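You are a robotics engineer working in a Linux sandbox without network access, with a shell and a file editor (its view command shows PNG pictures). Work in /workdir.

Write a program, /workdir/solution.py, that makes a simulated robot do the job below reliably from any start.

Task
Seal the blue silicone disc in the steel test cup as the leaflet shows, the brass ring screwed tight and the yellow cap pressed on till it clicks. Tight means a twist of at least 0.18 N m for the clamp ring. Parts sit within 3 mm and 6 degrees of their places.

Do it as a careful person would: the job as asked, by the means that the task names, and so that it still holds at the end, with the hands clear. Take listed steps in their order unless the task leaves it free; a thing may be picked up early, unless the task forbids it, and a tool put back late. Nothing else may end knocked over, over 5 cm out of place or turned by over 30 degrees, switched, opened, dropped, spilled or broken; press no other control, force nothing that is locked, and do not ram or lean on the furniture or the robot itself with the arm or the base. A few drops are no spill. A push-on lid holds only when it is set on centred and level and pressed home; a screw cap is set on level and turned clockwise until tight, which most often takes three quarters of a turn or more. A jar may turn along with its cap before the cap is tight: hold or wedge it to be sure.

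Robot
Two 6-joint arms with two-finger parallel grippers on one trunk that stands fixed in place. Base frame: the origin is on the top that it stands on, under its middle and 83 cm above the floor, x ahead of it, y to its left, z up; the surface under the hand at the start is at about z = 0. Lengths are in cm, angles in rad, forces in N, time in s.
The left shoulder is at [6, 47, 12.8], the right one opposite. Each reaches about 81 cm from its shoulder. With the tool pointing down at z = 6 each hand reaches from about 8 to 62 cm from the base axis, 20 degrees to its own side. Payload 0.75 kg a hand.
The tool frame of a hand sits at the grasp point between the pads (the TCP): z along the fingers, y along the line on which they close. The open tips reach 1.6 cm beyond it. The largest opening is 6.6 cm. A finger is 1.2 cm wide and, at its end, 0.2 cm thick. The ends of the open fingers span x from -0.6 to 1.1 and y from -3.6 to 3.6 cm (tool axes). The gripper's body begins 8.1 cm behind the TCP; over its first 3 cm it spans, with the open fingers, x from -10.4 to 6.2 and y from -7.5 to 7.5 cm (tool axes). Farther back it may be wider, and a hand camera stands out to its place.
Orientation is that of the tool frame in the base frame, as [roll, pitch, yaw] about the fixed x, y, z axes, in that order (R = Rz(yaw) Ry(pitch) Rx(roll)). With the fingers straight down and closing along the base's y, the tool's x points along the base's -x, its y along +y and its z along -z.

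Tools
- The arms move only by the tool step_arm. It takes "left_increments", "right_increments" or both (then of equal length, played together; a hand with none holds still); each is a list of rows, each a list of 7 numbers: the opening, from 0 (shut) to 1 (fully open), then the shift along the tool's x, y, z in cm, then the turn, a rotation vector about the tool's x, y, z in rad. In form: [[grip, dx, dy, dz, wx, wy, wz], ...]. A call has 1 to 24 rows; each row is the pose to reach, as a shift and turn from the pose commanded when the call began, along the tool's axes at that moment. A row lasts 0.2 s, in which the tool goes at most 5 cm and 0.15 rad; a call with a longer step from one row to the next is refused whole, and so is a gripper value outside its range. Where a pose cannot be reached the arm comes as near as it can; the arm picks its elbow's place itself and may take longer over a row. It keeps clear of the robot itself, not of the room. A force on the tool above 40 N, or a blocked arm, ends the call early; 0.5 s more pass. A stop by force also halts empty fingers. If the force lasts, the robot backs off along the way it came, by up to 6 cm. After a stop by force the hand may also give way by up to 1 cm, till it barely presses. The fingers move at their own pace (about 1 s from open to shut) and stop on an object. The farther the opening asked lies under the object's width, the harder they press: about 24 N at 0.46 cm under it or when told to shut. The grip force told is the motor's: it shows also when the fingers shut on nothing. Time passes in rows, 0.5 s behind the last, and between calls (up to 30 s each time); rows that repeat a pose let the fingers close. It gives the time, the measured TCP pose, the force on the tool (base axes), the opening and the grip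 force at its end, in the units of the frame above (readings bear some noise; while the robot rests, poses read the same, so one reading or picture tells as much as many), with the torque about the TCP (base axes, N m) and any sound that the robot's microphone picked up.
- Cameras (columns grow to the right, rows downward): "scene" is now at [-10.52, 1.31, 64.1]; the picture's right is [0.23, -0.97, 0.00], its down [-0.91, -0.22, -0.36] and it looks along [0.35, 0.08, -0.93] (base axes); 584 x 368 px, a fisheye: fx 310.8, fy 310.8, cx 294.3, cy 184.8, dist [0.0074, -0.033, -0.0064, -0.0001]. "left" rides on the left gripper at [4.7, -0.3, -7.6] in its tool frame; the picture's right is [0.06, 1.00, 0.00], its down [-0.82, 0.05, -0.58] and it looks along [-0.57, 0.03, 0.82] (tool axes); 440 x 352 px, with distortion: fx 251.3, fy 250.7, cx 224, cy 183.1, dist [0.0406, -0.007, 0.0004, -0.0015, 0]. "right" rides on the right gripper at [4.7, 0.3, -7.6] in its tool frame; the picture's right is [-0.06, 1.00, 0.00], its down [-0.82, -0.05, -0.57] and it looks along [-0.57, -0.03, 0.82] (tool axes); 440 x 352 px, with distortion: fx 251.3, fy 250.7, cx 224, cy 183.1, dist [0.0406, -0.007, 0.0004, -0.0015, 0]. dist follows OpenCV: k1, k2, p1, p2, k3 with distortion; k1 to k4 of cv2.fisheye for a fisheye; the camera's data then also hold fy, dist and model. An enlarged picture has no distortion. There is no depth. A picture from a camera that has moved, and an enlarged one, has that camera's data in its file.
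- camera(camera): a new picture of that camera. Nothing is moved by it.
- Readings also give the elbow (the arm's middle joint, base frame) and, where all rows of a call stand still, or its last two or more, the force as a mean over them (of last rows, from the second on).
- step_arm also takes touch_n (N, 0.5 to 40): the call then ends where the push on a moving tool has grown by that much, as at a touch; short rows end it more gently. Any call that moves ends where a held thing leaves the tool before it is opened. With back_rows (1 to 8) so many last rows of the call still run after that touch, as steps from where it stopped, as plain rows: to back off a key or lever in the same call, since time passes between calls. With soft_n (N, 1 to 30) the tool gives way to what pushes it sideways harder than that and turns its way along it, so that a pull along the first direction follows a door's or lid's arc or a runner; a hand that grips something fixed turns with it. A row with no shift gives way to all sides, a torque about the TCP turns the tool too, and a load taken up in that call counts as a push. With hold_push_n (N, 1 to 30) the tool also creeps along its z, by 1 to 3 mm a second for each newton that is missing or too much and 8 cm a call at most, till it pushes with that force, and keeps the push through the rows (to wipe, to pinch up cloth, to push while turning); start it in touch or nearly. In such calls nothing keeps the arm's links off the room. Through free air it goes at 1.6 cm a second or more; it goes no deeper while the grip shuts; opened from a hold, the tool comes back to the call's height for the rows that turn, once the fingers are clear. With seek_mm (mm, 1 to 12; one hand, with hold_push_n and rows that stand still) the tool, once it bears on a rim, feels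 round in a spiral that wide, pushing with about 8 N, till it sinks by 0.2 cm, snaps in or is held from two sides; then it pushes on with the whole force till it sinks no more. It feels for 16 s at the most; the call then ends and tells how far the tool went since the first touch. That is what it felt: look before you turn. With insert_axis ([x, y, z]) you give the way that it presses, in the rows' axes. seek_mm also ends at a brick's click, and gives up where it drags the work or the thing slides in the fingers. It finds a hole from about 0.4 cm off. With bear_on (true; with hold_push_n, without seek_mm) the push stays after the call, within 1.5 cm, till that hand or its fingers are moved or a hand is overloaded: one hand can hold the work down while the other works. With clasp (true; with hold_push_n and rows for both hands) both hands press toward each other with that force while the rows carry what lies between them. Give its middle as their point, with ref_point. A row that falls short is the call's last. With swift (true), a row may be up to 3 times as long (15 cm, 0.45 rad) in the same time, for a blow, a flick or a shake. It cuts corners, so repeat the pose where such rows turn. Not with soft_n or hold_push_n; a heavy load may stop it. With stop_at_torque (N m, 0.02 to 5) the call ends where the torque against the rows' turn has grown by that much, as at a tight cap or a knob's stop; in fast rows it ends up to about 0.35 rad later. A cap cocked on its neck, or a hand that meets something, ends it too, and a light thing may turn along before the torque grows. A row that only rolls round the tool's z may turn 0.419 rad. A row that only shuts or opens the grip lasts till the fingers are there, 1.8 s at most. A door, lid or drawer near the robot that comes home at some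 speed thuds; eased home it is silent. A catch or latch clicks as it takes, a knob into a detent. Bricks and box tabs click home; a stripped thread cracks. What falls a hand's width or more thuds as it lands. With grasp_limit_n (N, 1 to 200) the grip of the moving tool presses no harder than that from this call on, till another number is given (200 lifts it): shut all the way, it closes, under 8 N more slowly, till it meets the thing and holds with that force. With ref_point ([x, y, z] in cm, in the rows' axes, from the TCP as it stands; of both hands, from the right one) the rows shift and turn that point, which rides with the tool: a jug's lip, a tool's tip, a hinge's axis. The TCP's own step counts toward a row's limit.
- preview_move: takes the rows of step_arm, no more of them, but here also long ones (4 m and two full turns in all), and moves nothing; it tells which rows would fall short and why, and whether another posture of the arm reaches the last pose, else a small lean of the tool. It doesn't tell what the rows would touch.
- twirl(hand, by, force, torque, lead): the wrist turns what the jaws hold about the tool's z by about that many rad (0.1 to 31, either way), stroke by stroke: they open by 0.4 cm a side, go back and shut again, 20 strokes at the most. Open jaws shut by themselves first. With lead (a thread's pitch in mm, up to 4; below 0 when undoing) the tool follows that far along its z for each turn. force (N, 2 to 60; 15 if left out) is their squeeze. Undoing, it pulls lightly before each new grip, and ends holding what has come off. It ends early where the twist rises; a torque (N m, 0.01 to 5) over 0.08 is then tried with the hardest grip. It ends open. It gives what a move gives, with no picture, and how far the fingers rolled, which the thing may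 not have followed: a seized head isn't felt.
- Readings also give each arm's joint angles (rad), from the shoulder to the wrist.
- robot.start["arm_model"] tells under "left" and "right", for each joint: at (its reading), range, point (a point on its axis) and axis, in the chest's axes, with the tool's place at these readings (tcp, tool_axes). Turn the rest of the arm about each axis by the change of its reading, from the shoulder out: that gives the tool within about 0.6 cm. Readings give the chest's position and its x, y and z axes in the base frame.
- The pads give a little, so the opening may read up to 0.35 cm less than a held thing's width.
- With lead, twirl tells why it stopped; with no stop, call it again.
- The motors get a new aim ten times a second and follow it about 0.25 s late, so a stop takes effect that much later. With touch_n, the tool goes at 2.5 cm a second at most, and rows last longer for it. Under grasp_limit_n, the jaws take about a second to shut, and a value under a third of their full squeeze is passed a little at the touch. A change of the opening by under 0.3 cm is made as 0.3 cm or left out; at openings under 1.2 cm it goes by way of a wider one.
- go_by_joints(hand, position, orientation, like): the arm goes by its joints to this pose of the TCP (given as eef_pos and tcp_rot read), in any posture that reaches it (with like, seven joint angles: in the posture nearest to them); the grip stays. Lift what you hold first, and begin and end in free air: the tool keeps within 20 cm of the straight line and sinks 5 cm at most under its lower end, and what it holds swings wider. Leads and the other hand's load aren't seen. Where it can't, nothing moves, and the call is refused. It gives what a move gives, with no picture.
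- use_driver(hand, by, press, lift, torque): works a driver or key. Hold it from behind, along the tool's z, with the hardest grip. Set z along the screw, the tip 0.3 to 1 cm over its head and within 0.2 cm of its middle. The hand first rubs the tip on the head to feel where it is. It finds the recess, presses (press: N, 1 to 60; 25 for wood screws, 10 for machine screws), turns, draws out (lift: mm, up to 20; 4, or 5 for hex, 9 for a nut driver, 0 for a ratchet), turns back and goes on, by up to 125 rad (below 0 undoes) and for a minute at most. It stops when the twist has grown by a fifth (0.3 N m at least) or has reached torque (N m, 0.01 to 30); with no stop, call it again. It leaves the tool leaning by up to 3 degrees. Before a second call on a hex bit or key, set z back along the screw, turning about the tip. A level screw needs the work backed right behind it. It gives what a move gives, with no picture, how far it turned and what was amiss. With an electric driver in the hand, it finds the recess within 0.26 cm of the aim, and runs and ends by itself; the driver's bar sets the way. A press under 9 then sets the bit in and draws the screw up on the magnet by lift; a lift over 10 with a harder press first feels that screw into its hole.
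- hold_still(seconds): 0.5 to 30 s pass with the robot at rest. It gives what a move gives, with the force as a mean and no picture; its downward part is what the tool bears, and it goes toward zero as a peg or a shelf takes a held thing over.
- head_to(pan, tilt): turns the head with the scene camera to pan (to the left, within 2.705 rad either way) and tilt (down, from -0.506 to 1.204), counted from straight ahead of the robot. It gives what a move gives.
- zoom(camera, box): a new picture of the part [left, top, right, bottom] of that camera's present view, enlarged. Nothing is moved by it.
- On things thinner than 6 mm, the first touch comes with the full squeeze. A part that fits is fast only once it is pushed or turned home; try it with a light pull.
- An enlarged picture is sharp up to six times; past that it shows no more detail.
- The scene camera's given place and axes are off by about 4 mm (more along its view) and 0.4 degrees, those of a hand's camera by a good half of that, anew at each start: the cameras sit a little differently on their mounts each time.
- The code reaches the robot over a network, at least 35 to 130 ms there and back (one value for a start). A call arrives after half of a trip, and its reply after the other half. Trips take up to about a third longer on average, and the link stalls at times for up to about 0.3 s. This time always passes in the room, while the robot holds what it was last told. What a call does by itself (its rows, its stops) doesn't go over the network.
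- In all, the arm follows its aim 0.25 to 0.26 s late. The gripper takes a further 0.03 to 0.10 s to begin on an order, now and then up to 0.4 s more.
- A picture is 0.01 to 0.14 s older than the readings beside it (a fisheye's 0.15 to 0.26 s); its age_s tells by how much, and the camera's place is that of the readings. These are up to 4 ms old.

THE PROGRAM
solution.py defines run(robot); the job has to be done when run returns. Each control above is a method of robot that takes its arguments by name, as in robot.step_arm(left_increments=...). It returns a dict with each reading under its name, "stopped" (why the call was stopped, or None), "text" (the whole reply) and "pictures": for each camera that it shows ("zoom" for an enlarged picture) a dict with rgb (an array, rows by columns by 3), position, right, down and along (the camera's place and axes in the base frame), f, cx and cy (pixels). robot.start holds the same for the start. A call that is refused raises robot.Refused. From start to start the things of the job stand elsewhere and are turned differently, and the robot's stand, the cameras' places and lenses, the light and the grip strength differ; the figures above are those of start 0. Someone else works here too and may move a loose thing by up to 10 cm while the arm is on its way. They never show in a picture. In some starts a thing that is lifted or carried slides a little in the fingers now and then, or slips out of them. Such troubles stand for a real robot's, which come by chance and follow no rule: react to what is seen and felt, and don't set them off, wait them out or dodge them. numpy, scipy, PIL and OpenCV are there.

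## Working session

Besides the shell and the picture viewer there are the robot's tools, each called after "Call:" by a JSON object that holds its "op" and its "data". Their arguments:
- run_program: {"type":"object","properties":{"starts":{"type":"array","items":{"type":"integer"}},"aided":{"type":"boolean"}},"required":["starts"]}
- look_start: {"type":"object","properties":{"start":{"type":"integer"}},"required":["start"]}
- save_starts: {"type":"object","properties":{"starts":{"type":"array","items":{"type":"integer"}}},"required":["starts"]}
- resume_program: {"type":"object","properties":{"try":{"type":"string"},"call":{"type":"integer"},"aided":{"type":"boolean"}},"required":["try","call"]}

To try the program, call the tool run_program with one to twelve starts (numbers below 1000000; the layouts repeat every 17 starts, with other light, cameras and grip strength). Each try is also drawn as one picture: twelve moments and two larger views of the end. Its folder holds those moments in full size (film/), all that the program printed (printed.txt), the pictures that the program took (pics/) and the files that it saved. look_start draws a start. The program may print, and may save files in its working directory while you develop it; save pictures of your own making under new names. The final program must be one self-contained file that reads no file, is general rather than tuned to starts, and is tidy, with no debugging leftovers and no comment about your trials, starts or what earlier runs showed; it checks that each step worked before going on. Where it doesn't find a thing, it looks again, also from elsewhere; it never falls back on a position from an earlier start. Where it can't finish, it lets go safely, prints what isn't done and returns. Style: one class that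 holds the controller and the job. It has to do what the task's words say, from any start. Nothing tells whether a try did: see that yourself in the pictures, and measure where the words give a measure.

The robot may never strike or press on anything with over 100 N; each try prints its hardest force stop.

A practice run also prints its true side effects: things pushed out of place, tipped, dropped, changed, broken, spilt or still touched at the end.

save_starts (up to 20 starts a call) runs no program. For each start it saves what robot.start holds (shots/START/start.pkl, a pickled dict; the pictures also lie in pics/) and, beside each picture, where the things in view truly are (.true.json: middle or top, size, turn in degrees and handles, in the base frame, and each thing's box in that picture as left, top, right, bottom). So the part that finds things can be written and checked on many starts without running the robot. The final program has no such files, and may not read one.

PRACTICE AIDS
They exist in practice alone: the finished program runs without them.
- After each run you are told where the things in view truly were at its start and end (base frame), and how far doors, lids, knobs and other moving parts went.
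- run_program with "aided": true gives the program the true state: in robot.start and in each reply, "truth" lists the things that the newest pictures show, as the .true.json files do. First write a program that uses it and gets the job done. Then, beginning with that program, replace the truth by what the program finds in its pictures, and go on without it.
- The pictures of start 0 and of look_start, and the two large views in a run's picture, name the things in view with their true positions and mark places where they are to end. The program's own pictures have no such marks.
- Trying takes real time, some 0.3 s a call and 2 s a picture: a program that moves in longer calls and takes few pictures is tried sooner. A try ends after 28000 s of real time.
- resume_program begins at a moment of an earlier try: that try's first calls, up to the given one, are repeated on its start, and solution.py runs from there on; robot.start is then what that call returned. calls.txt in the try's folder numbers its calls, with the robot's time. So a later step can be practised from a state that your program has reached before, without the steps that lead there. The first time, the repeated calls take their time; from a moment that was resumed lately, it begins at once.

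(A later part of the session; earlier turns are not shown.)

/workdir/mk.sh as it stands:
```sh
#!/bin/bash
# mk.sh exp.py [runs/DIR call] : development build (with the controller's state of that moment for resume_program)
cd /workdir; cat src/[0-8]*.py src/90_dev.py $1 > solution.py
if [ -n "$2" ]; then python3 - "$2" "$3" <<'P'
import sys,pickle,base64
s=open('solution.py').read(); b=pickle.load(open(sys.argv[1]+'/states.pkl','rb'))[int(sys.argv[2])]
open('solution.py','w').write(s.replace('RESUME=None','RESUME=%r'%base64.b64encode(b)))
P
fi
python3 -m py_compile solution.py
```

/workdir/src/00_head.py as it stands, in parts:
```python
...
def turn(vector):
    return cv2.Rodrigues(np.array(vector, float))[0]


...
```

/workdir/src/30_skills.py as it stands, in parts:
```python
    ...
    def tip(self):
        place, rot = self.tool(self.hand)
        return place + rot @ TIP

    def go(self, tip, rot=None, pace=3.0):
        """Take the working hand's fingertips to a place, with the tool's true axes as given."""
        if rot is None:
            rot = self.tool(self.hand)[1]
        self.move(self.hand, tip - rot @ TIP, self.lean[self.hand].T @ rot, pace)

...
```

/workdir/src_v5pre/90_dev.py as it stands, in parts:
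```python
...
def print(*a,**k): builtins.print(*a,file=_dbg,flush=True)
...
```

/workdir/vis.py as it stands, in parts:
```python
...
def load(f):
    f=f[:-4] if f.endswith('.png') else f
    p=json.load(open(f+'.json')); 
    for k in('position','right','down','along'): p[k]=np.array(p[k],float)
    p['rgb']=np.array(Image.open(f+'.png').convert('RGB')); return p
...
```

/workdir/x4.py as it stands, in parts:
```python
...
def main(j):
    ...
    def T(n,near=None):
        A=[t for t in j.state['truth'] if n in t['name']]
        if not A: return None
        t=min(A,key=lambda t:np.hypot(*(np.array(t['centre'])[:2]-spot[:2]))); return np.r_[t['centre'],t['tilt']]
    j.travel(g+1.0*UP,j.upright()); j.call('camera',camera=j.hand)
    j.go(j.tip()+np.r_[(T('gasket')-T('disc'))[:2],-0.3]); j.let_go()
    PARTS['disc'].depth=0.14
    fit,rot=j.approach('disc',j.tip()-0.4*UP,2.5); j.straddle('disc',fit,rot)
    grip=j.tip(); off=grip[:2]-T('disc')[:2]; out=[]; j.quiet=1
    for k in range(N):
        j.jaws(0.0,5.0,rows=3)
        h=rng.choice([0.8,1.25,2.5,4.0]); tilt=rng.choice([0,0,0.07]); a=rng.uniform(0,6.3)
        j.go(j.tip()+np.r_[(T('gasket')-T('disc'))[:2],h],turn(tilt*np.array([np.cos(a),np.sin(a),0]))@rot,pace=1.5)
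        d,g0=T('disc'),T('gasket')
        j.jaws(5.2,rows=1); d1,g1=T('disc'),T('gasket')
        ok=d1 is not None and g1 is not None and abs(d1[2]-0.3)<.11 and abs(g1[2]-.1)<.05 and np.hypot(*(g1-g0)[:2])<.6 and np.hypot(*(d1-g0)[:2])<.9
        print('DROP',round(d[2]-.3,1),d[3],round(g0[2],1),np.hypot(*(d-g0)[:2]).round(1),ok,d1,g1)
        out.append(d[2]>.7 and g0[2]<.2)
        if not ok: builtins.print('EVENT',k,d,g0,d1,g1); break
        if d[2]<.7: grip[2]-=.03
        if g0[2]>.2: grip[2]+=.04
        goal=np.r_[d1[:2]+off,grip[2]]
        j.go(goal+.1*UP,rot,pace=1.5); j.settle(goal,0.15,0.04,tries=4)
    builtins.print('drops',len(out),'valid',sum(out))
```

```bash
cd /workdir && python3 - <<'E'
s=open('x4.py').read()
s=s.replace("N=25","N=130")
s=s.replace("""        j.go(j.tip()+np.r_[(T('gasket')-T('disc'))[:2],h],turn(tilt*np.array([np.cos(a),np.sin(a),0]))@rot,pace=1.5)
""","""        try: j.go(j.tip()+np.r_[(T('gasket')-T('disc'))[:2],h],turn(tilt*np.array([np.cos(a),np.sin(a),0]))@rot,pace=1.5)
        except RuntimeError: pass
""")
s=s.replace("if not ok: builtins.print('EVENT',k,d,g0,d1,g1); break","if not ok:\n            builtins.print('EVENT',k,d,g0,d1,g1)\n            if d1 is None or g1 is None or abs(d1[2]-.3)>.11 or np.hypot(*(d1-g1)[:2])>1.2: break")
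open('x4.py','w').write(s)
E
./mk.sh x4.py
```

```text
(no output)
```

Call:
{"op": "run_program", "data": {"starts": [89,90,91,94], "aided": true}}

```text
start 89: the program ran to its end; ended at 235 s after 161 calls; force stops 0; side effects: none; picture: runs/068_start89/film.png
truly, at the start (base frame, cm): test cup middle [24.9, 4.6, 2.2], turned -5.0 degrees; desiccant capsule middle [28.3, 28.8, 1.8], turned -68.0 degrees; flat gasket middle [21.4, 26.1, 1.7], turned -68.0 degrees; silicone disc middle [24.3, 18.6, 1.7], turned -68.0 degrees; flat gasket middle [31.3, 21.4, 1.7], turned -68.0 degrees; slip ring middle [14.8, -14.3, 2.0], turned -99.0 degrees; clamp ring middle [39.9, -28.8, 1.2], turned 58.0 degrees; dust cap middle [15.0, 2.3, 0.6], turned 91.0 degrees; parts board middle [25.6, 23.5, 0.9], turned -68.0 degrees; parts board middle [17.2, -18.7, 0.9], turned -99.0 degrees; table sign middle [54.0, 28.0, 5.5], turned -174.0 degrees; leaflet middle [67.1, -8.5, 13.3], turned -104.0 degrees; sealed pad case middle [32.2, -42.5, 1.6], turned -86.0 degrees; sealed button tin middle [23.5, -42.5, 1.7], turned -97.0 degrees; parts board middle [27.0, -42.5, 0.4], turned -90.0 degrees
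truly, at the end (base frame, cm): test cup middle [24.9, 4.6, 2.2], turned -5.0 degrees; desiccant capsule middle [28.3, 28.8, 1.8], turned -68.0 degrees; flat gasket middle [21.4, 26.1, 1.7], turned -68.0 degrees; silicone disc middle [17.9, -3.1, 0.3], turned -61.0 degrees; flat gasket middle [20.8, -2.8, 0.1], turned -69.0 degrees; slip ring middle [14.8, -14.3, 2.0], turned -99.0 degrees; clamp ring middle [39.9, -28.8, 1.2], turned 58.0 degrees; dust cap middle [15.0, 2.3, 0.6], turned 91.0 degrees; parts board middle [17.2, -18.7, 0.9], turned -99.0 degrees; sealed button tin middle [23.5, -42.5, 1.7], turned -97.0 degrees; parts board middle [27.0, -42.5, 0.4], turned -90.0 degrees; parts board middle [25.6, 23.5, 0.9], turned -68.0 degrees; sealed pad case middle [32.2, -42.5, 1.6], turned -86.0 degrees; sixth island drawer middle [8.2, -16.0, -17.1], slid to 0.0 (shut 0.0, open 36.0); table sign middle [54.0, 28.0, 5.5], turned -174.0 degrees; leaflet middle [67.1, -8.5, 13.3], turned -104.0 degrees
truly, parts that move: sixth island drawer slides from 0 (shut) to 360 (open) mm: 0 at the start, 0 to 0 on the way, 0 at the end
EVENT 10 [21.8 -4.6  0.3  0. ] [21.9 -4.3  0.1  0. ] [21.6 -2.6  0.3  0. ] [21.6 -2.3  0.1  0. ]
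EVENT 14 [21.8 -2.8  2.7  0. ] [21.8 -2.7  0.1  0. ] [17.8 -3.2  0.5 10. ] [20.8 -2.8  0.1  0. ]
drops 15 valid 10

start 90: the program ran to its end; ended at 164 s after 129 calls; force stops 0; side effects: none; picture: runs/068_start90/film.png
truly, at the start (base frame, cm): test cup middle [17.4, 2.8, 2.2], turned -23.0 degrees; desiccant capsule middle [28.4, 25.8, 1.8], turned -78.0 degrees; flat gasket middle [21.1, 24.3, 1.7], turned -78.0 degrees; silicone disc middle [22.8, 16.4, 1.7], turned -78.0 degrees; flat gasket middle [30.1, 18.0, 1.7], turned -78.0 degrees; slip ring middle [22.8, -13.9, 2.0], turned -123.0 degrees; clamp ring middle [29.5, -29.3, 1.6], turned 22.0 degrees; dust cap middle [13.7, -24.9, 1.1], turned 28.0 degrees; parts board middle [24.9, 21.0, 0.9], turned -78.0 degrees; table sign middle [54.0, 28.0, 5.5], turned -174.0 degrees; parts board middle [23.1, -18.9, 0.9], turned -123.0 degrees; wiring chart middle [65.0, 42.7, 17.6], turned 180.0 degrees; sealed pad case middle [32.2, -42.5, 1.6], turned -86.0 degrees; sealed button tin middle [23.5, -42.5, 1.7], turned -97.0 degrees; parts board middle [27.0, -42.5, 0.4], turned -90.0 degrees; rubber strip middle [35.0, 60.0, 1.9], turned 180.0 degrees
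truly, at the end (base frame, cm): 
truly, parts that move: sixth island drawer slides from 0 (shut) to 360 (open) mm: 0 at the start, 0 to 0 on the way, 0 at the end
EVENT 1 [ 28.   -1.4   1.6 138. ] [28.4 -1.   0.1  0. ] None None
drops 2 valid 2

start 91: the program ran to its end; ended at 246 s after 168 calls; force stops 0; side effects: none; picture: runs/068_start91/film.png
truly, at the start (base frame, cm): test cup middle [21.6, -0.3, 2.2], turned 150.0 degrees; desiccant capsule middle [30.0, 21.3, 1.8], turned -77.0 degrees; flat gasket middle [22.7, 19.6, 1.7], turned -77.0 degrees; silicone disc middle [24.5, 11.9, 1.7], turned -77.0 degrees; flat gasket middle [31.8, 13.6, 1.7], turned -77.0 degrees; slip ring middle [16.7, -14.3, 2.0], turned -90.0 degrees; clamp ring middle [33.3, -25.2, 1.2], turned -86.0 degrees; dust cap middle [13.5, -26.2, 1.4], turned -4.0 degrees; parts board middle [26.5, 16.4, 0.9], turned -77.0 degrees; table sign middle [54.0, 28.0, 5.5], turned -174.0 degrees; parts board middle [19.7, -18.3, 0.9], turned -90.0 degrees; wiring chart middle [65.0, 42.7, 17.6], turned 180.0 degrees; sealed pad case middle [32.2, -42.5, 1.6], turned -86.0 degrees; parts board middle [27.0, -42.5, 0.4], turned -90.0 degrees; sealed button tin middle [23.5, -42.5, 1.7], turned -97.0 degrees; leaflet middle [73.7, -2.9, 13.3], turned -97.0 degrees
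truly, at the end (base frame, cm): test cup middle [19.7, 0.3, 2.2], turned 149.0 degrees; desiccant capsule middle [30.0, 21.3, 1.8], turned -77.0 degrees; flat gasket middle [31.6, -3.3, 0.1], turned -75.0 degrees; silicone disc middle [42.2, -4.9, 0.1], turned 165.0 degrees; flat gasket middle [31.8, 13.6, 1.7], turned -77.0 degrees; slip ring middle [16.7, -14.3, 2.0], turned -90.0 degrees; clamp ring middle [33.3, -25.2, 1.2], turned -86.0 degrees; dust cap middle [13.5, -26.2, 1.4], turned -4.0 degrees; parts board middle [19.7, -18.3, 0.9], turned -90.0 degrees; parts board middle [26.5, 16.4, 0.9], turned -77.0 degrees; sealed button tin middle [23.5, -42.5, 1.7], turned -97.0 degrees; parts board middle [27.0, -42.5, 0.4], turned -90.0 degrees; sealed pad case middle [32.2, -42.5, 1.6], turned -86.0 degrees; table sign middle [54.0, 28.0, 5.5], turned -174.0 degrees
EVENT 12 [42.2 -4.9  0.1  0. ] [31.6 -3.3  0.1  0. ] [42.2 -4.9  0.1  0. ] [31.6 -3.3  0.1  0. ]
drops 13 valid 9

start 94: the program ran to its end; ended at 168 s after 116 calls; force stops 0; side effects: none; picture: runs/068_start94/film.png
truly, at the start (base frame, cm): test cup middle [17.8, 4.2, 2.2], turned -4.0 degrees; desiccant capsule middle [28.6, 27.6, 1.8], turned -74.0 degrees; flat gasket middle [21.4, 25.5, 1.7], turned -74.0 degrees; silicone disc middle [23.6, 17.8, 1.7], turned -74.0 degrees; flat gasket middle [30.8, 19.9, 1.7], turned -74.0 degrees; slip ring middle [22.6, -14.4, 2.0], turned -90.0 degrees; clamp ring middle [31.3, -31.3, 1.2], turned 92.0 degrees; dust cap middle [16.4, -26.5, 1.1], turned 0.0 degrees; parts board middle [25.6, -18.4, 0.9], turned -90.0 degrees; parts board middle [25.4, 22.5, 0.9], turned -74.0 degrees; table sign middle [54.0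, 28.0, 5.5], turned -174.0 degrees; sealed pad case middle [32.2, -42.5, 1.6], turned -86.0 degrees; wiring chart middle [65.0, 42.7, 17.6], turned 180.0 degrees; parts board middle [27.0, -42.5, 0.4], turned -90.0 degrees; sealed button tin middle [23.5, -42.5, 1.7], turned -97.0 degrees; leaflet middle [71.9, -6.6, 13.3], turned -80.0 degrees
truly, at the end (base frame, cm): 
truly, parts that move: sixth island drawer slides from 0 (shut) to 360 (open) mm: 0 at the start, 0 to 0 on the way, 0 at the end
EVENT 5 [ 28.9   0.    4.2 177. ] [28.9  0.1  0.1  0. ] None None
drops 6 valid 5
```

```bash
cd /workdir; cat runs/068_start*/dbg.txt | grep DROP | awk '{h=($2<0.5)?0:($2<1.5)?1:($2<3)?2:3; k=h" g"($4>0.2)" "$6; n[k]++} END{for(k in n) print k,n[k]}' | sort
```

```text
0 g0 False 2
0 g0 True 6
1 g0 False 1
1 g0 True 9
1 g1 True 1
2 g0 False 1
2 g0 True 7
3 g0 False 1
3 g0 True 7
3 g1 True 1
```

```bash
cd /workdir && for s in 89 90 91 94; do echo == $s; python3 - <<E
import pickle,numpy as np
L=pickle.load(open('runs/068_start$s/log.pkl','rb'))
for e in L[-9:]:
    r=e['r']; T=r.get('truth') or []
    rows=e['kw'].get('left_increments',[[0]])
    print(e['n'],len(rows),'%.2f'%rows[-1][0],r.get('left_opening'),r.get('left_finger_force'),r.get('left_force'),[(t['name'][-4:],t['centre'],t['tilt']) for t in T if 'disc' in t['name'] or 'gask' in t['name'] and abs(t['centre'][1])<9])
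E
done; grep -h DROP runs/068_start{89,91}/dbg.txt | cut -c1-90
```

```text
== 89
153 1 0.79 5.19 0.0 [0.5, 0.4, -1.2] [('disc', [21.6, -2.9, 0.3], 0), ('sket', [21.8, -2.9, 0.1], 0)]
154 6 0.79 5.19 0.1 [-2.1, 5.6, -1.7] [('disc', [21.6, -2.9, 0.3], 0), ('sket', [21.8, -2.9, 0.1], 0)]
155 3 0.00 4.06 6.1 [-0.1, -2.6, -0.2] [('disc', [21.6, -2.9, 0.3], 1), ('sket', [21.8, -2.9, 0.1], 0)]
156 4 0.00 4.06 6.2 [-1.5, 1.5, -1.5] [('disc', [21.8, -3.0, 1.0], 1), ('sket', [21.8, -2.9, 0.1], 0)]
157 1 0.79 5.19 0.0 [-1.0, 1.4, -1.2] [('disc', [21.8, -2.9, 0.3], 0), ('sket', [21.8, -2.9, 0.1], 0)]
158 4 0.79 5.19 0.1 [-0.4, 3.3, -1.4] [('disc', [21.8, -2.9, 0.3], 0), ('sket', [21.8, -2.9, 0.1], 0)]
159 3 0.00 4.06 6.7 [-0.1, -0.2, -0.2] [('disc', [21.7, -2.7, 0.3], 0), ('sket', [21.8, -2.7, 0.1], 0)]
160 6 0.00 4.06 6.8 [-0.7, 1.3, -1.3] [('disc', [21.8, -2.8, 2.7], 0), ('sket', [21.8, -2.7, 0.1], 0)]
161 1 0.79 5.19 0.0 [-0.3, -1.1, -0.8] [('disc', [17.8, -3.2, 0.5], 10), ('sket', [20.8, -2.8, 0.1], 0)]
== 90
121 1 0.79 5.19 0.0 [2.0, -8.6, 1.2] [('disc', [28.7, -0.5, 0.3], 0), ('sket', [28.6, -0.2, 0.1], 0)]
122 4 0.79 5.19 0.1 [-1.5, 2.4, -0.3] [('disc', [28.7, -0.5, 0.3], 0), ('sket', [28.6, -0.2, 0.1], 0)]
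123 4 0.79 5.19 0.0 [-3.2, 6.6, -1.2] [('disc', [28.7, -0.5, 0.3], 0), ('sket', [28.6, -0.2, 0.1], 0)]
124 4 0.79 5.19 0.0 [-3.2, 4.7, -0.9] [('disc', [28.7, -0.5, 0.3], 0), ('sket', [28.6, -0.2, 0.1], 0)]
125 4 0.79 5.19 0.0 [-0.2, 2.1, -1.4] [('disc', [28.7, -0.5, 0.3], 0), ('sket', [28.6, -0.2, 0.1], 0)]
126 4 0.79 5.19 0.0 [-1.7, 3.3, -0.6] [('disc', [28.7, -0.5, 0.3], 0), ('sket', [28.6, -0.2, 0.1], 0)]
127 3 0.00 3.45 4.0 [-2.0, 4.6, -0.1] [('disc', [27.8, -0.3, 1.2], 152), ('sket', [28.6, -0.6, 0.1], 0)]
128 5 0.00 1.52 4.5 [-0.4, 1.3, 0.5] [('disc', [28.0, -1.4, 1.6], 138), ('sket', [28.4, -1.0, 0.1], 0)]
129 1 0.79 5.21 0.1 [0.3, -1.4, 0.7] []
== 91
160 4 0.79 5.21 0.0 [3.1, -6.4, -1.1] [('sket', [31.5, -1.9, 0.1], 0), ('disc', [31.5, -2.1, 0.3], 0)]
161 3 0.00 4.09 2.6 [2.4, -4.3, -0.1] [('sket', [31.5, -1.8, 0.1], 0), ('disc', [31.6, -2.1, 0.3], 0)]
162 4 0.00 2.8 0.0 [-4.0, 9.4, -0.7] [('sket', [31.5, -1.8, 0.1], 0), ('disc', [31.5, -2.1, 0.3], 0)]
163 1 0.79 5.21 0.2 [-3.7, 6.6, -1.3] [('sket', [31.5, -1.8, 0.1], 0), ('disc', [31.5, -2.1, 0.3], 0)]
164 5 0.79 5.21 0.1 [-0.1, 0.8, -1.6] [('sket', [31.5, -1.8, 0.1], 0), ('disc', [31.5, -2.1, 0.3], 0)]
165 4 0.79 5.21 0.1 [3.8, -5.8, -0.2] [('sket', [31.5, -1.8, 0.1], 0), ('disc', [31.5, -2.1, 0.3], 0)]
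166 3 0.00 0.08 0.0 [2.6, -4.9, 0.0] [('sket', [31.6, -3.3, 0.1], 0), ('disc', [42.2, -4.9, 0.1], 0)]
167 15 0.00 0.08 0.0 [0.4, -3.7, -0.4] [('sket', [31.6, -3.3, 0.1], 0), ('disc', [42.2, -4.9, 0.1], 0)]
168 1 0.79 5.21 0.1 [-1.2, 3.1, -0.2] [('sket', [31.6, -3.3, 0.1], 0), ('disc', [42.2, -4.9, 0.1], 0)]
== 94
108 3 0.00 4.06 6.9 [4.2, -6.7, 0.6] [('disc', [28.2, 0.3, 0.4], 177), ('sket', [28.9, 0.4, 0.1], 0)]
109 5 0.00 4.06 6.8 [-0.5, 3.6, -1.4] [('disc', [28.9, 0.6, 1.2], 177), ('sket', [28.9, 0.4, 0.1], 0)]
110 1 0.79 5.17 0.1 [-1.9, 2.8, -1.2] [('disc', [28.9, 0.5, 0.3], 180), ('sket', [28.9, 0.4, 0.1], 0)]
111 4 0.79 5.17 0.0 [2.1, -5.1, 0.7] [('disc', [28.9, 0.5, 0.3], 180), ('sket', [28.9, 0.4, 0.1], 0)]
112 4 0.79 5.17 0.1 [-1.6, 3.2, -1.7] [('disc', [28.9, 0.5, 0.3], 180), ('sket', [28.9, 0.4, 0.1], 0)]
113 4 0.79 5.17 0.1 [-4.0, 7.8, -0.8] [('disc', [28.9, 0.5, 0.3], 180), ('sket', [28.9, 0.4, 0.1], 0)]
114 3 0.00 4.06 6.9 [-4.4, 5.0, 0.5] [('disc', [28.9, 0.4, 0.4], 178), ('sket', [28.9, 0.1, 0.1], 0)]
115 8 0.00 4.06 7.0 [1.0, -1.4, -0.4] [('disc', [28.9, 0.0, 4.2], 177), ('sket', [28.9, 0.1, 0.1], 0)]
116 1 0.79 5.17 0.0 [2.3, -3.9, -0.5] []
DROP 2.5 0.0 0.1 0.1 True [21.7 -4.3  0.3  0. ] [21.7 -4.4  0.1  0. ]
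DROP 0.0 0.0 0.1 0.1 True [21.8 -4.5  0.3  0. ] [21.8 -4.6  0.1  0. ]
DROP 1.3 4.0 0.1 0.1 True [21.8 -4.5  0.3  0. ] [21.7 -4.5  0.1  0. ]
DROP 0.8 0.0 0.9 0.0 True [21.9 -4.4  0.3  0. ] [21.8 -4.5  0.1  0. ]
DROP 0.0 0.0 0.1 0.1 True [21.9 -4.4  0.3  0. ] [21.8 -4.5  0.1  0. ]
DROP 2.6 3.0 0.1 0.1 True [21.8 -4.5  0.3  0. ] [21.8 -4.4  0.1  0. ]
DROP 1.5 1.0 0.1 0.2 True [21.8 -4.5  0.3  0. ] [21.9 -4.3  0.1  0. ]
DROP 4.0 2.0 0.1 0.0 True [21.9 -4.3  0.3  0. ] [21.9 -4.3  0.1  0. ]
DROP 2.4 4.0 0.1 0.2 True [21.8 -4.1  0.3  0. ] [21.8 -4.2  0.1  0. ]
DROP 4.1 0.0 0.1 0.1 True [21.8 -4.4  0.3  0. ] [21.8 -4.2  0.1  0. ]
DROP 0.0 0.0 0.1 0.3 False [21.6 -2.6  0.3  0. ] [21.6 -2.3  0.1  0. ]
DROP 0.0 0.0 0.1 0.3 True [21.7 -2.9  0.3  0. ] [21.7 -2.6  0.1  0. ]
DROP 2.4 4.0 0.1 0.1 True [21.6 -2.9  0.3  0. ] [21.8 -2.9  0.1  0. ]
DROP 0.7 1.0 0.1 0.1 True [21.8 -2.9  0.3  0. ] [21.8 -2.9  0.1  0. ]
DROP 2.4 0.0 0.1 0.1 False [17.8 -3.2  0.5 10. ] [20.8 -2.8  0.1  0. ]
DROP 3.8 4.0 0.1 0.2 True [31.4 -0.4  0.3  0. ] [31.4 -0.5  0.1  0. ]
DROP 3.8 0.0 0.1 0.1 True [31.3 -0.4  0.3  0. ] [31.4 -0.5  0.1  0. ]
DROP 0.7 1.0 0.1 0.2 True [31.4 -0.7  0.3  0. ] [31.4 -0.5  0.1  0. ]
DROP 4.0 0.0 4.1 0.1 True [31.3 -0.6  0.3  0. ] [31.4 -0.5  0.1  0. ]
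DROP 2.6 1.0 0.1 0.3 True [31.4 -0.8  0.3  0. ] [31.4 -0.5  0.1  0. ]
DROP 3.9 1.0 0.1 0.1 True [31.3 -0.7  0.3  0. ] [31.4 -0.5  0.1  0. ]
DROP 1.4 4.0 0.1 0.1 True [31.3 -0.4  0.3  0. ] [31.5 -0.6  0.1  0. ]
DROP 1.1 4.0 0.1 0.1 True [31.5 -0.7  0.3  0. ] [31.4 -0.6  0.1  0. ]
DROP 3.8 1.0 0.1 0.2 True [31.2 -0.9  0.3  0. ] [31.4 -0.7  0.1  0. ]
DROP 0.6 0.0 0.1 0.1 True [31.4 -1.   0.3  0. ] [31.4 -0.8  0.1  0. ]
DROP 0.0 0.0 0.1 0.2 True [31.5 -2.1  0.3  0. ] [31.5 -1.9  0.1  0. ]
DROP 0.0 0.0 0.1 0.3 True [31.5 -2.1  0.3  0. ] [31.5 -1.8  0.1  0. ]
DROP -0.2 0.0 0.1 10.7 False [42.2 -4.9  0.1  0. ] [31.6 -3.3  0.1  0. ]
```

```bash
cd /workdir; python3 gp.py 058 059 | cut -c1-260
```

```text
058/74 5x 0.47/0.67 0.43>0.27 ok0.29 | 6x 0.50/0.17 0.49>0.40 lift | 4x 0.40/0.60 0.43>0.36 ok0.38
058/75 3x 0.53/0.43 0.41>0.36 ok0.37 | 2x 0.43/0.47 0.39>0.38 ok0.39
058/76 3x 0.50/0.33 0.40>0.36 ok0.37 | 2x 0.47/0.33 0.44>0.44 ok0.46
058/77 7x 0.40/0.53 0.48>0.43 ok0.43 | 1x 0.70/0.10 0.44>-0.18 lift | 3x 0.47/0.50 0.40>0.24 ok0.26
058/78 
058/79 5x 0.73/0.40 0.48>0.40 ok0.32 | 10x 0.70/0.73 0.37>0.31 ok0.31
058/80 3x 0.43/- 0.44>0.15 lift | 15x 0.67/0.33 0.37>0.22 ok0.23 | 2x 0.47/0.13 0.46>0.37 lift | 4x 0.63/0.27 0.46>0.40 LOST
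058/81 3x 0.50/0.73 0.43>0.37 ok0.38 | 2x 0.67/0.77 0.46>0.40 ok0.41
058/82 3x 0.80/0.03 0.39>0.03 lift | 3x 0.47/0.73 0.41>0.38 LOST | 6x 0.67/0.67 0.40>0.29 ok0.30
058/83 9x 0.80/0.07 0.42>0.04 lift | 2x 0.67/0.57 0.43>0.48 ok0.50 | 2x 0.87/0.27 0.47>0.47 ok0.49
058/84 5x 0.40/0.37 0.44>0.37 ok0.37 | 1x 0.97/1.30 0.44>0.31 LOST
059/85 3x 0.87/1.03 0.44>0.36 ok0.37 | 1x 0.90/0.83 0.45>0.42 ok0.42
059/86 10x 0.53/0.50 0.47>0.24 ok0.14 | 6x 0.80/- 0.39>0.12 lift | 3x 0.53/0.80 0.44>0.36 ok0.37
059/87 2x 0.40/0.40 0.44>0.34 ok0.34 | 1x 0.63/0.27 0.42>0.36 ok0.37
059/88 2x 0.77/0.87 0.39>0.42 ok0.43 | 2x 0.43/0.67 0.46>0.38 ok0.42
059/89 2x 0.87/1.20 0.45>0.41 ok0.42 | 2x 0.73/1.00 0.43>0.40 ok0.42
059/90 4x 0.57/0.27 0.43>0.39 ok0.39 | 4x 0.60/0.43 0.46>0.38 ok0.39
059/91 2x 0.47/0.53 0.49>0.47 ok0.48 | 9x 0.53/0.50 0.38>0.20 ok0.19
059/92 2x 0.47/0.27 0.42>0.39 ok0.40 | 6x 0.93/0.53 0.42>0.24 LOST
059/93 22x 0.77/0.20 0.37>0.38 lift | 2x 0.53/0.50 0.43>0.38 ok0.40 | 12x 0.07/- 0.41>0.36 lift | 4x 0.63/- 0.44>-0.07 lift | 8x 0.70/0.77 0.44>0.37 ok0.39
059/94 4x 0.83/0.70 0.49>0.35 ok0.39 | 1x 0.87/0.80 0.38>0.36 ok0.37
059/95 12x 0.03/- 0.45>0.40 lift | 4x 0.67/0.50 0.47>0.38 ok0.40 | 1x 0.90/0.67 0.40>0.26 ok0.25
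059/96 2x 0.43/0.53 0.48>0.40 ok0.40 | 4x 0.50/0.37 0.44>0.32 ok0.35
```

```bash
cd /workdir; wc -l src/*.py; cat fin.sh mk.sh
```

```text
  119 src/00_head.py
  169 src/10_motion.py
  250 src/20_vision.py
  146 src/25_search.py
  282 src/30_skills.py
  240 src/40_job.py
   76 src/90_dev.py
 1282 total
#!/bin/bash
cd /workdir; { cat src/[0-8]*.py; printf '\n\ndef run(robot):\n    Job(robot).run()\n'; } > solution.py; python3 -m py_compile solution.py; python3 -m pyflakes solution.py 2>/dev/null; awk 'length>120{print FILENAME": "FNR": "length}' solution.py; wc -l solution.py
#!/bin/bash
# mk.sh exp.py [runs/DIR call] : development build (with the controller's state of that moment for resume_program)
cd /workdir; cat src/[0-8]*.py src/90_dev.py $1 > solution.py
if [ -n "$2" ]; then python3 - "$2" "$3" <<'P'
import sys,pickle,base64
s=open('solution.py').read(); b=pickle.load(open(sys.argv[1]+'/states.pkl','rb'))[int(sys.argv[2])]
open('solution.py','w').write(s.replace('RESUME=None','RESUME=%r'%base64.b64encode(b)))
P
fi
python3 -m py_compile solution.py
```

```bash
cd /workdir; cat src/00_head.py src/10_motion.py
```

```text
from types import SimpleNamespace

import cv2
import numpy as np
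from scipy.optimize import least_squares
from scipy.spatial.transform import Rotation

HANDS = {"left": 1.0, "right": -1.0}
JOINTS = [0, 1, 3, 4, 5, 6]
UP = np.array([0.0, 0.0, 1.0])
DOWN = np.diag([-1.0, 1.0, -1.0])
FRICTION = np.array([6.0, 16.0, 14.0, 5.0, 5.0, 5.5]) * 1e-3
STIFFNESS = 17000.0
STROKE = 6.6
SHOULDER = (6.0, 47.0)
TRUNK_ROOM = 16.5
CARRY_HEIGHT = 3.4
TIGHT = 0.18
TIP = np.array([0.6, 0.0, 1.6])
# A finger's outline in the tool frame, y counted from half the opening.
FINGER = np.array([[1.41, 0.86, 0.0], [1.11, 0.14, 1.6], [1.11, -0.02, 1.6], [0.12, -0.03, 1.57], [-0.63, 0.18, -0.5]])

# The circular edges of each part: radius, height from the part's top, and the side that they are on:
# outer (1) or inner (-1), doubled for an edge that shows only where it is the part's outline.
EDGES = {
    "cup": [(2.36, 0, 1), (2.26, 0, -1), (2.145, -0.155, -1), (2.6, -1.39, 1), (2.7, -1.51, 1)],
    "capsule": [(1.22, 0, 1), (1.35, 0, 1), (1.5, -0.18, 1), (1.5, -1.9, 1)],
    "gasket": [(2.1, 0, 2), (1.59, 0, -2), (2.1, -0.2, 1)],
    "disc": [(2.1, 0, 1)],
    "slip ring": [(2.1, -0.07, 1), (1.585, -0.07, -1), (2.1, -0.63, 1)],
    "clamp ring": [(1.63, 0, -1), (1.85, 0, 1), (1.945, -0.146, 1), (1.945, -0.8, 1), (2.8, -0.8, 1)],
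    "cap": [(2.2, 0, 1), (2.3, -0.13, 1), (2.3, -1.19, 1)],
}
# The cup's edges that show whatever is in it; with those of the slip ring, which has some play there.
OUTSIDE = EDGES["cup"][:1] + EDGES["cup"][3:]
FILLED = OUTSIDE + [(2.1, 0.08, 1), (1.585, 0.08, -1)]
# A gasket that lies in the cup shows only its hole.
HOLE = [(1.59, 0, -2), (1.59, -0.2, -1)]
# Width and height, the height of its top as it lies ready, how far under its top it is taken and how hard (N).
PARTS = {name: SimpleNamespace(width=w, height=h, lies=z, depth=d, force=f) for name, (w, h, z, d, f) in {
    "cup": (5.4, 4.4, 4.4, 2.4, 20.0),
    "capsule": (3.0, 2.0, 2.8, 1.1, 6.0),
    "gasket": (4.2, 0.2, 1.8, 0.42, 1.0),
    "disc": (4.2, 0.2, 1.8, 0.32, 3.0),
    "slip ring": (4.2, 0.7, 2.3, 0.6, 3.0),
    "clamp ring": (5.6, 2.3, 2.7, 1.8, 20.0),
    "cap": (4.6, 1.2, 1.6, 0.9, 8.0),
}.items()}
# The leaflet's steps, and the height of each part's top over the cup's rim once it is fitted.
ORDER = ("capsule", "gasket", "disc", "gasket", "slip ring", "clamp ring", "cap")
FITTED = (-1.55, -0.9, -0.7, -0.5, 0.15, 1.4, 1.8)
CELLS = [(x, y) for x in range(0, 51, 5) for y in range(-40, 41, 5)]


def turn(vector):
    return cv2.Rodrigues(np.array(vector, float))[0]


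def turn_of(matrix):
    return Rotation.from_matrix(matrix).as_rotvec()


def unit(vector):
    return vector / np.linalg.norm(vector, axis=-1, keepdims=True)


def tilt_to(normal):
    """The shortest turn that takes the vertical to this direction."""
    return turn(np.array([-normal[1], normal[0], 0.0]) / np.sinc(np.arccos(min(normal[2], 1.0)) / np.pi))


def circle(radius, height=0.0, count=48):
    angle = np.linspace(0, 2 * np.pi, count, endpoint=False)
    return np.c_[radius * np.cos(angle), radius * np.sin(angle), np.full(count, height)]


def project(view, points):
    local = (points - view.place) @ view.axes.T
    return view.middle + view.f * local[..., :2] / local[..., 2:]


def sample(image, pixels):
    pixels = np.asarray(pixels, np.float32)
    flat = pixels.reshape(-1, pixels.shape[-2], 2)
    values = cv2.remap(image, flat[..., 0], flat[..., 1], cv2.INTER_LINEAR, borderMode=cv2.BORDER_REPLICATE)
    return values.reshape(pixels.shape[:-1] + image.shape[2:])


class Job:
    def __init__(self, robot):
        self.robot = robot
        self.state = robot.start
        self.model = robot.start["arm_model"]
        self.chest = np.array(robot.start["chest position"], float)
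        self.grip = {h: 1.0 for h in HANDS}
        self.aim = {h: self.pose(h) for h in HANDS}
        # per joint: the middle and the half width of its dead band, and their covariance
        self.band = {h: np.stack([np.zeros(6), FRICTION], 1) for h in HANDS}
        self.band_cov = {h: np.array([np.diag([1e-4, (w / 3) ** 2]) for w in FRICTION]) for h in HANDS}
        # the turn from the tool's axes as read to its true axes
        self.lean = {h: np.eye(3) for h in HANDS}
        self.mount = {h: self.camera_mount(h) for h in HANDS}
        self.hand = "left"
        self.held = None
        self.heard = ""
        # scene pictures, and the places in them that are known to hold nothing any more
        self.tiles, self.spent = [], []
        # places that parts were carried over, and those where the part at hand was sought in vain
        self.trail, self.misled = [], []
        # lines of closing on the part at hand along which a finger met something
        self.barred = []
        # the cup's place in the scene; the top of what the next part goes on, as the working hand sees it
        self.cup = self.seat = None
        # how far each hand's readings lie from the scene's
        self.offset = {h: np.zeros(3) for h in HANDS}
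        self.stack = []
        self.lifted, self.tries = False, 0
        self.reach = 55.8

    # ------------------------------------------------------------ kinematics

    def call(self, name, **arguments):
        reply = getattr(self.robot, name)(**arguments)
        if "left_eef_pos" in reply:
            self.state = reply
        self.heard += str(reply.get("heard") or "")
        return reply

    def pose(self, hand):
        """The tool's place and axes as the motors tell them."""
        return (np.array(self.state[hand + "_eef_pos"], float),
                Rotation.from_euler("xyz", self.state[hand + "_tcp_rot"]).as_matrix())

    def forward(self, hand, q):
        """Tool place, tool axes and Jacobian at these joint angles."""
        model = self.model[hand]
        rot, shift, axes, points = np.eye(3), self.chest.copy(), [], []
        for angle, j in zip(q, JOINTS):
            axis, point = unit(np.array(model["axis"][j])), np.array(model["point"][j])
            axes.append(rot @ axis)
            points.append(rot @ point + shift)
            step = cv2.Rodrigues(axis * (angle - model["at"][j]))[0]
            shift, rot = rot @ (point - step @ point) + shift, rot @ step
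        place = rot @ model["tcp"] + shift
        jacobian = np.vstack([np.cross(axes, place - np.array(points)).T, np.array(axes).T])
        return place, rot @ np.array(model["tool_axes"]).T, jacobian

    def inverse(self, hand, place, rot, q):
        """Joint angles near q for a tool pose, or None where it is out of reach."""
        limits = np.array(self.model[hand]["range"])[JOINTS]
        q = np.array(q, float)
        for _ in range(40):
            at, axes, jacobian = self.forward(hand, q)
            change = np.linalg.lstsq(jacobian, np.r_[place - at, turn_of(rot @ axes.T)], rcond=None)[0]
            size = np.abs(change).max()
            if size < 1e-5:
                return q
            q = np.clip(q + change * min(1.0, 0.3 / size), limits[:, 0], limits[:, 1])
        return None

    def joints(self, hand):
        """Joint angles, refined by the tool's pose since both readings are rounded."""
        q = np.array(self.state[hand + "_joint angles"])[JOINTS]
        place, rot = self.pose(hand)
        at, axes, jacobian = self.forward(hand, q)
        weight = np.array([200.0] * 3 + [1500.0] * 3)
        miss = np.r_[place - at, turn_of(rot @ axes.T)] * weight
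        system = np.vstack([jacobian * weight[:, None], 1500.0 * np.eye(6)])
        return q + np.linalg.lstsq(system, np.r_[miss, np.zeros(6)], rcond=None)[0]

    # ---------------------------------------------------------------- motion

    def send(self, hand, poses, grips=None, **options):
        """Command a list of tool poses, one to a row."""
        grips = [self.grip[hand]] * len(poses) if grips is None else grips
        for first in range(0, len(poses), 24):
            place, rot = self.aim[hand]
            part = list(zip(poses[first:first + 24], grips[first:first + 24]))
            rows = [[float(v) for v in (grip, *(rot.T @ (p - place)), *turn_of(rot.T @ r))]
                    for (p, r), grip in part]
            reply = self.call("step_arm", **{hand + "_increments": rows}, **options)
            self.aim[hand], self.grip[hand] = part[-1]
            if reply["stopped"]:
                self.aim[hand] = self.pose(hand)
                self.band_cov[hand][:, 0, 0] += 2e-4
                break
        return reply

    def path(self, hand, place, rot, pace):
        """Joint angles along the straight way to a pose, easing in and out."""
        q = self.joints(hand)
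        start, axes = self.forward(hand, q)[:2]
        swing = turn_of(rot @ axes.T)
        count = int(np.ceil(1.5 * max(np.linalg.norm(place - start) / pace, np.linalg.norm(swing) / 0.12, 0.1)))
        angles = [q]
        for share in np.arange(1, count + 1) / count:
            share = share * share * (3 - 2 * share)
            q = self.inverse(hand, start + share * (place - start), turn(share * swing) @ axes, q)
            if q is None:
                return None
            angles.append(q)
        return np.array(angles)

    def follow(self, hand, angles, least=6e-4, **options):
        """Drive the joints along a path, leading each by its dead band, then relax them."""
        middle, width = self.band[hand].T
        idle = self.inverse(hand, *self.aim[hand], angles[0])
        idle = angles[0] - middle if idle is None else idle
        sense, aims = np.zeros(6), []
        reached = angles[0].copy()
        for q in angles[1:]:
            moving = np.abs(q - reached) > least
            sense = np.where(moving, np.sign(q - reached), sense)
            reached = np.where(moving, q, reached)
            aims.append(np.where(sense, q - middle + sense * width, idle))
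        rest = np.where(sense, angles[-1] - middle, idle)
        poses = [self.forward(hand, q)[:2] for q in aims + [aims[-1]] * 2 + [rest]]
        reply = self.send(hand, self.thin(self.aim[hand], poses), **options)
        if not reply["stopped"]:
            self.learn(hand, self.joints(hand) - aims[-1], sense, np.abs(angles[-1] - angles[0]).max())
        return reply

    @staticmethod
    def thin(start, poses):
        """Split steps that are too long for one row."""
        result = []
        for place, rot in poses:
            swing = turn_of(rot @ start[1].T)
            count = int(max(np.linalg.norm(place - start[0]) / 4.8, np.linalg.norm(swing) / 0.145)) + 1
            result += [(start[0] + (place - start[0]) * k / count, turn(swing * k / count) @ start[1])
                       for k in range(1, count + 1)]
            start = place, rot
        return result

    def learn(self, hand, lag, sense, travel):
        """Kalman update of each joint's dead band from how far it trailed its command."""
        for j in range(6):
            cov = self.band_cov[hand][j]
            cov += np.diag([(0.02 * travel) ** 2 + 3e-7, (0.005 * travel) ** 2 + 1e-7])
            if sense[j]:
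                row = np.array([1.0, -sense[j]])
                gain = cov @ row / (row @ cov @ row + 2e-6)
                self.band[hand][j] += gain * (lag[j] - row @ self.band[hand][j])
                cov -= np.outer(gain, row @ cov)
        self.band[hand][:, 0] = np.clip(self.band[hand][:, 0], -0.04, 0.04)
        self.band[hand][:, 1] = np.clip(self.band[hand][:, 1], 0.3 * FRICTION, 2.5 * FRICTION)

    def move(self, hand, place, rot, pace=3.0, **options):
        angles = self.path(hand, np.asarray(place, float), rot, pace)
        if angles is None and abs(self.joints(hand)[5]) > 1.0:
            self.roll(hand, -0.5 * np.sign(self.joints(hand)[5]))
            angles = self.path(hand, np.asarray(place, float), rot, pace)
        if angles is None:
            self.reach -= 1.5
            self.cup = self.seat = None
            raise RuntimeError(f"the {hand} hand can't reach {np.round(place)}")
        stopped = self.follow(hand, angles, **options)["stopped"]
        if stopped:
            raise RuntimeError(stopped)

    def nudge(self, hand, shift, wrist=False):
        """A small shift of the fingertips by the first three joints, or a finer, level one by the wrist."""
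        q = self.joints(hand)
        _, rot, jacobian = self.forward(hand, q)
        rates = jacobian[:3] + np.cross(jacobian[3:].T, rot @ TIP).T
        change = np.zeros(6)
        if wrist:
            change[3:5] = np.linalg.solve(rates[:2, 3:5], shift[:2])
        else:
            change[:3] = np.linalg.solve(rates[:, :3], shift)
        return self.follow(hand, np.array([q, q + change]), least=1e-3)

    def roll(self, hand, angle, step=0.4, **options):
        """Turn the last joint alone, to this angle."""
        place, rot = self.aim[hand]
        swing = angle - self.inverse(hand, place, rot, self.joints(hand))[5]
        count = int(abs(swing) / step) + 1
        return self.send(hand, [(place, rot @ turn(UP * swing * k / count)) for k in range(1, count + 1)], **options)

    def press(self, hand, force, rows=4, **options):
        """Bear straight down with about this force, by loading the joints from where they stand."""
        q = self.joints(hand)
        start = self.inverse(hand, *self.aim[hand], q)
        goal = q - self.band[hand][:, 0]
        goal[:3] -= self.forward(hand, q)[2][2, :3] * force / STIFFNESS
        poses = [self.forward(hand, start + (goal - start) * k / rows)[:2] for k in range(1, rows + 1)]
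        return self.send(hand, self.thin(self.aim[hand], poses), **options)
```

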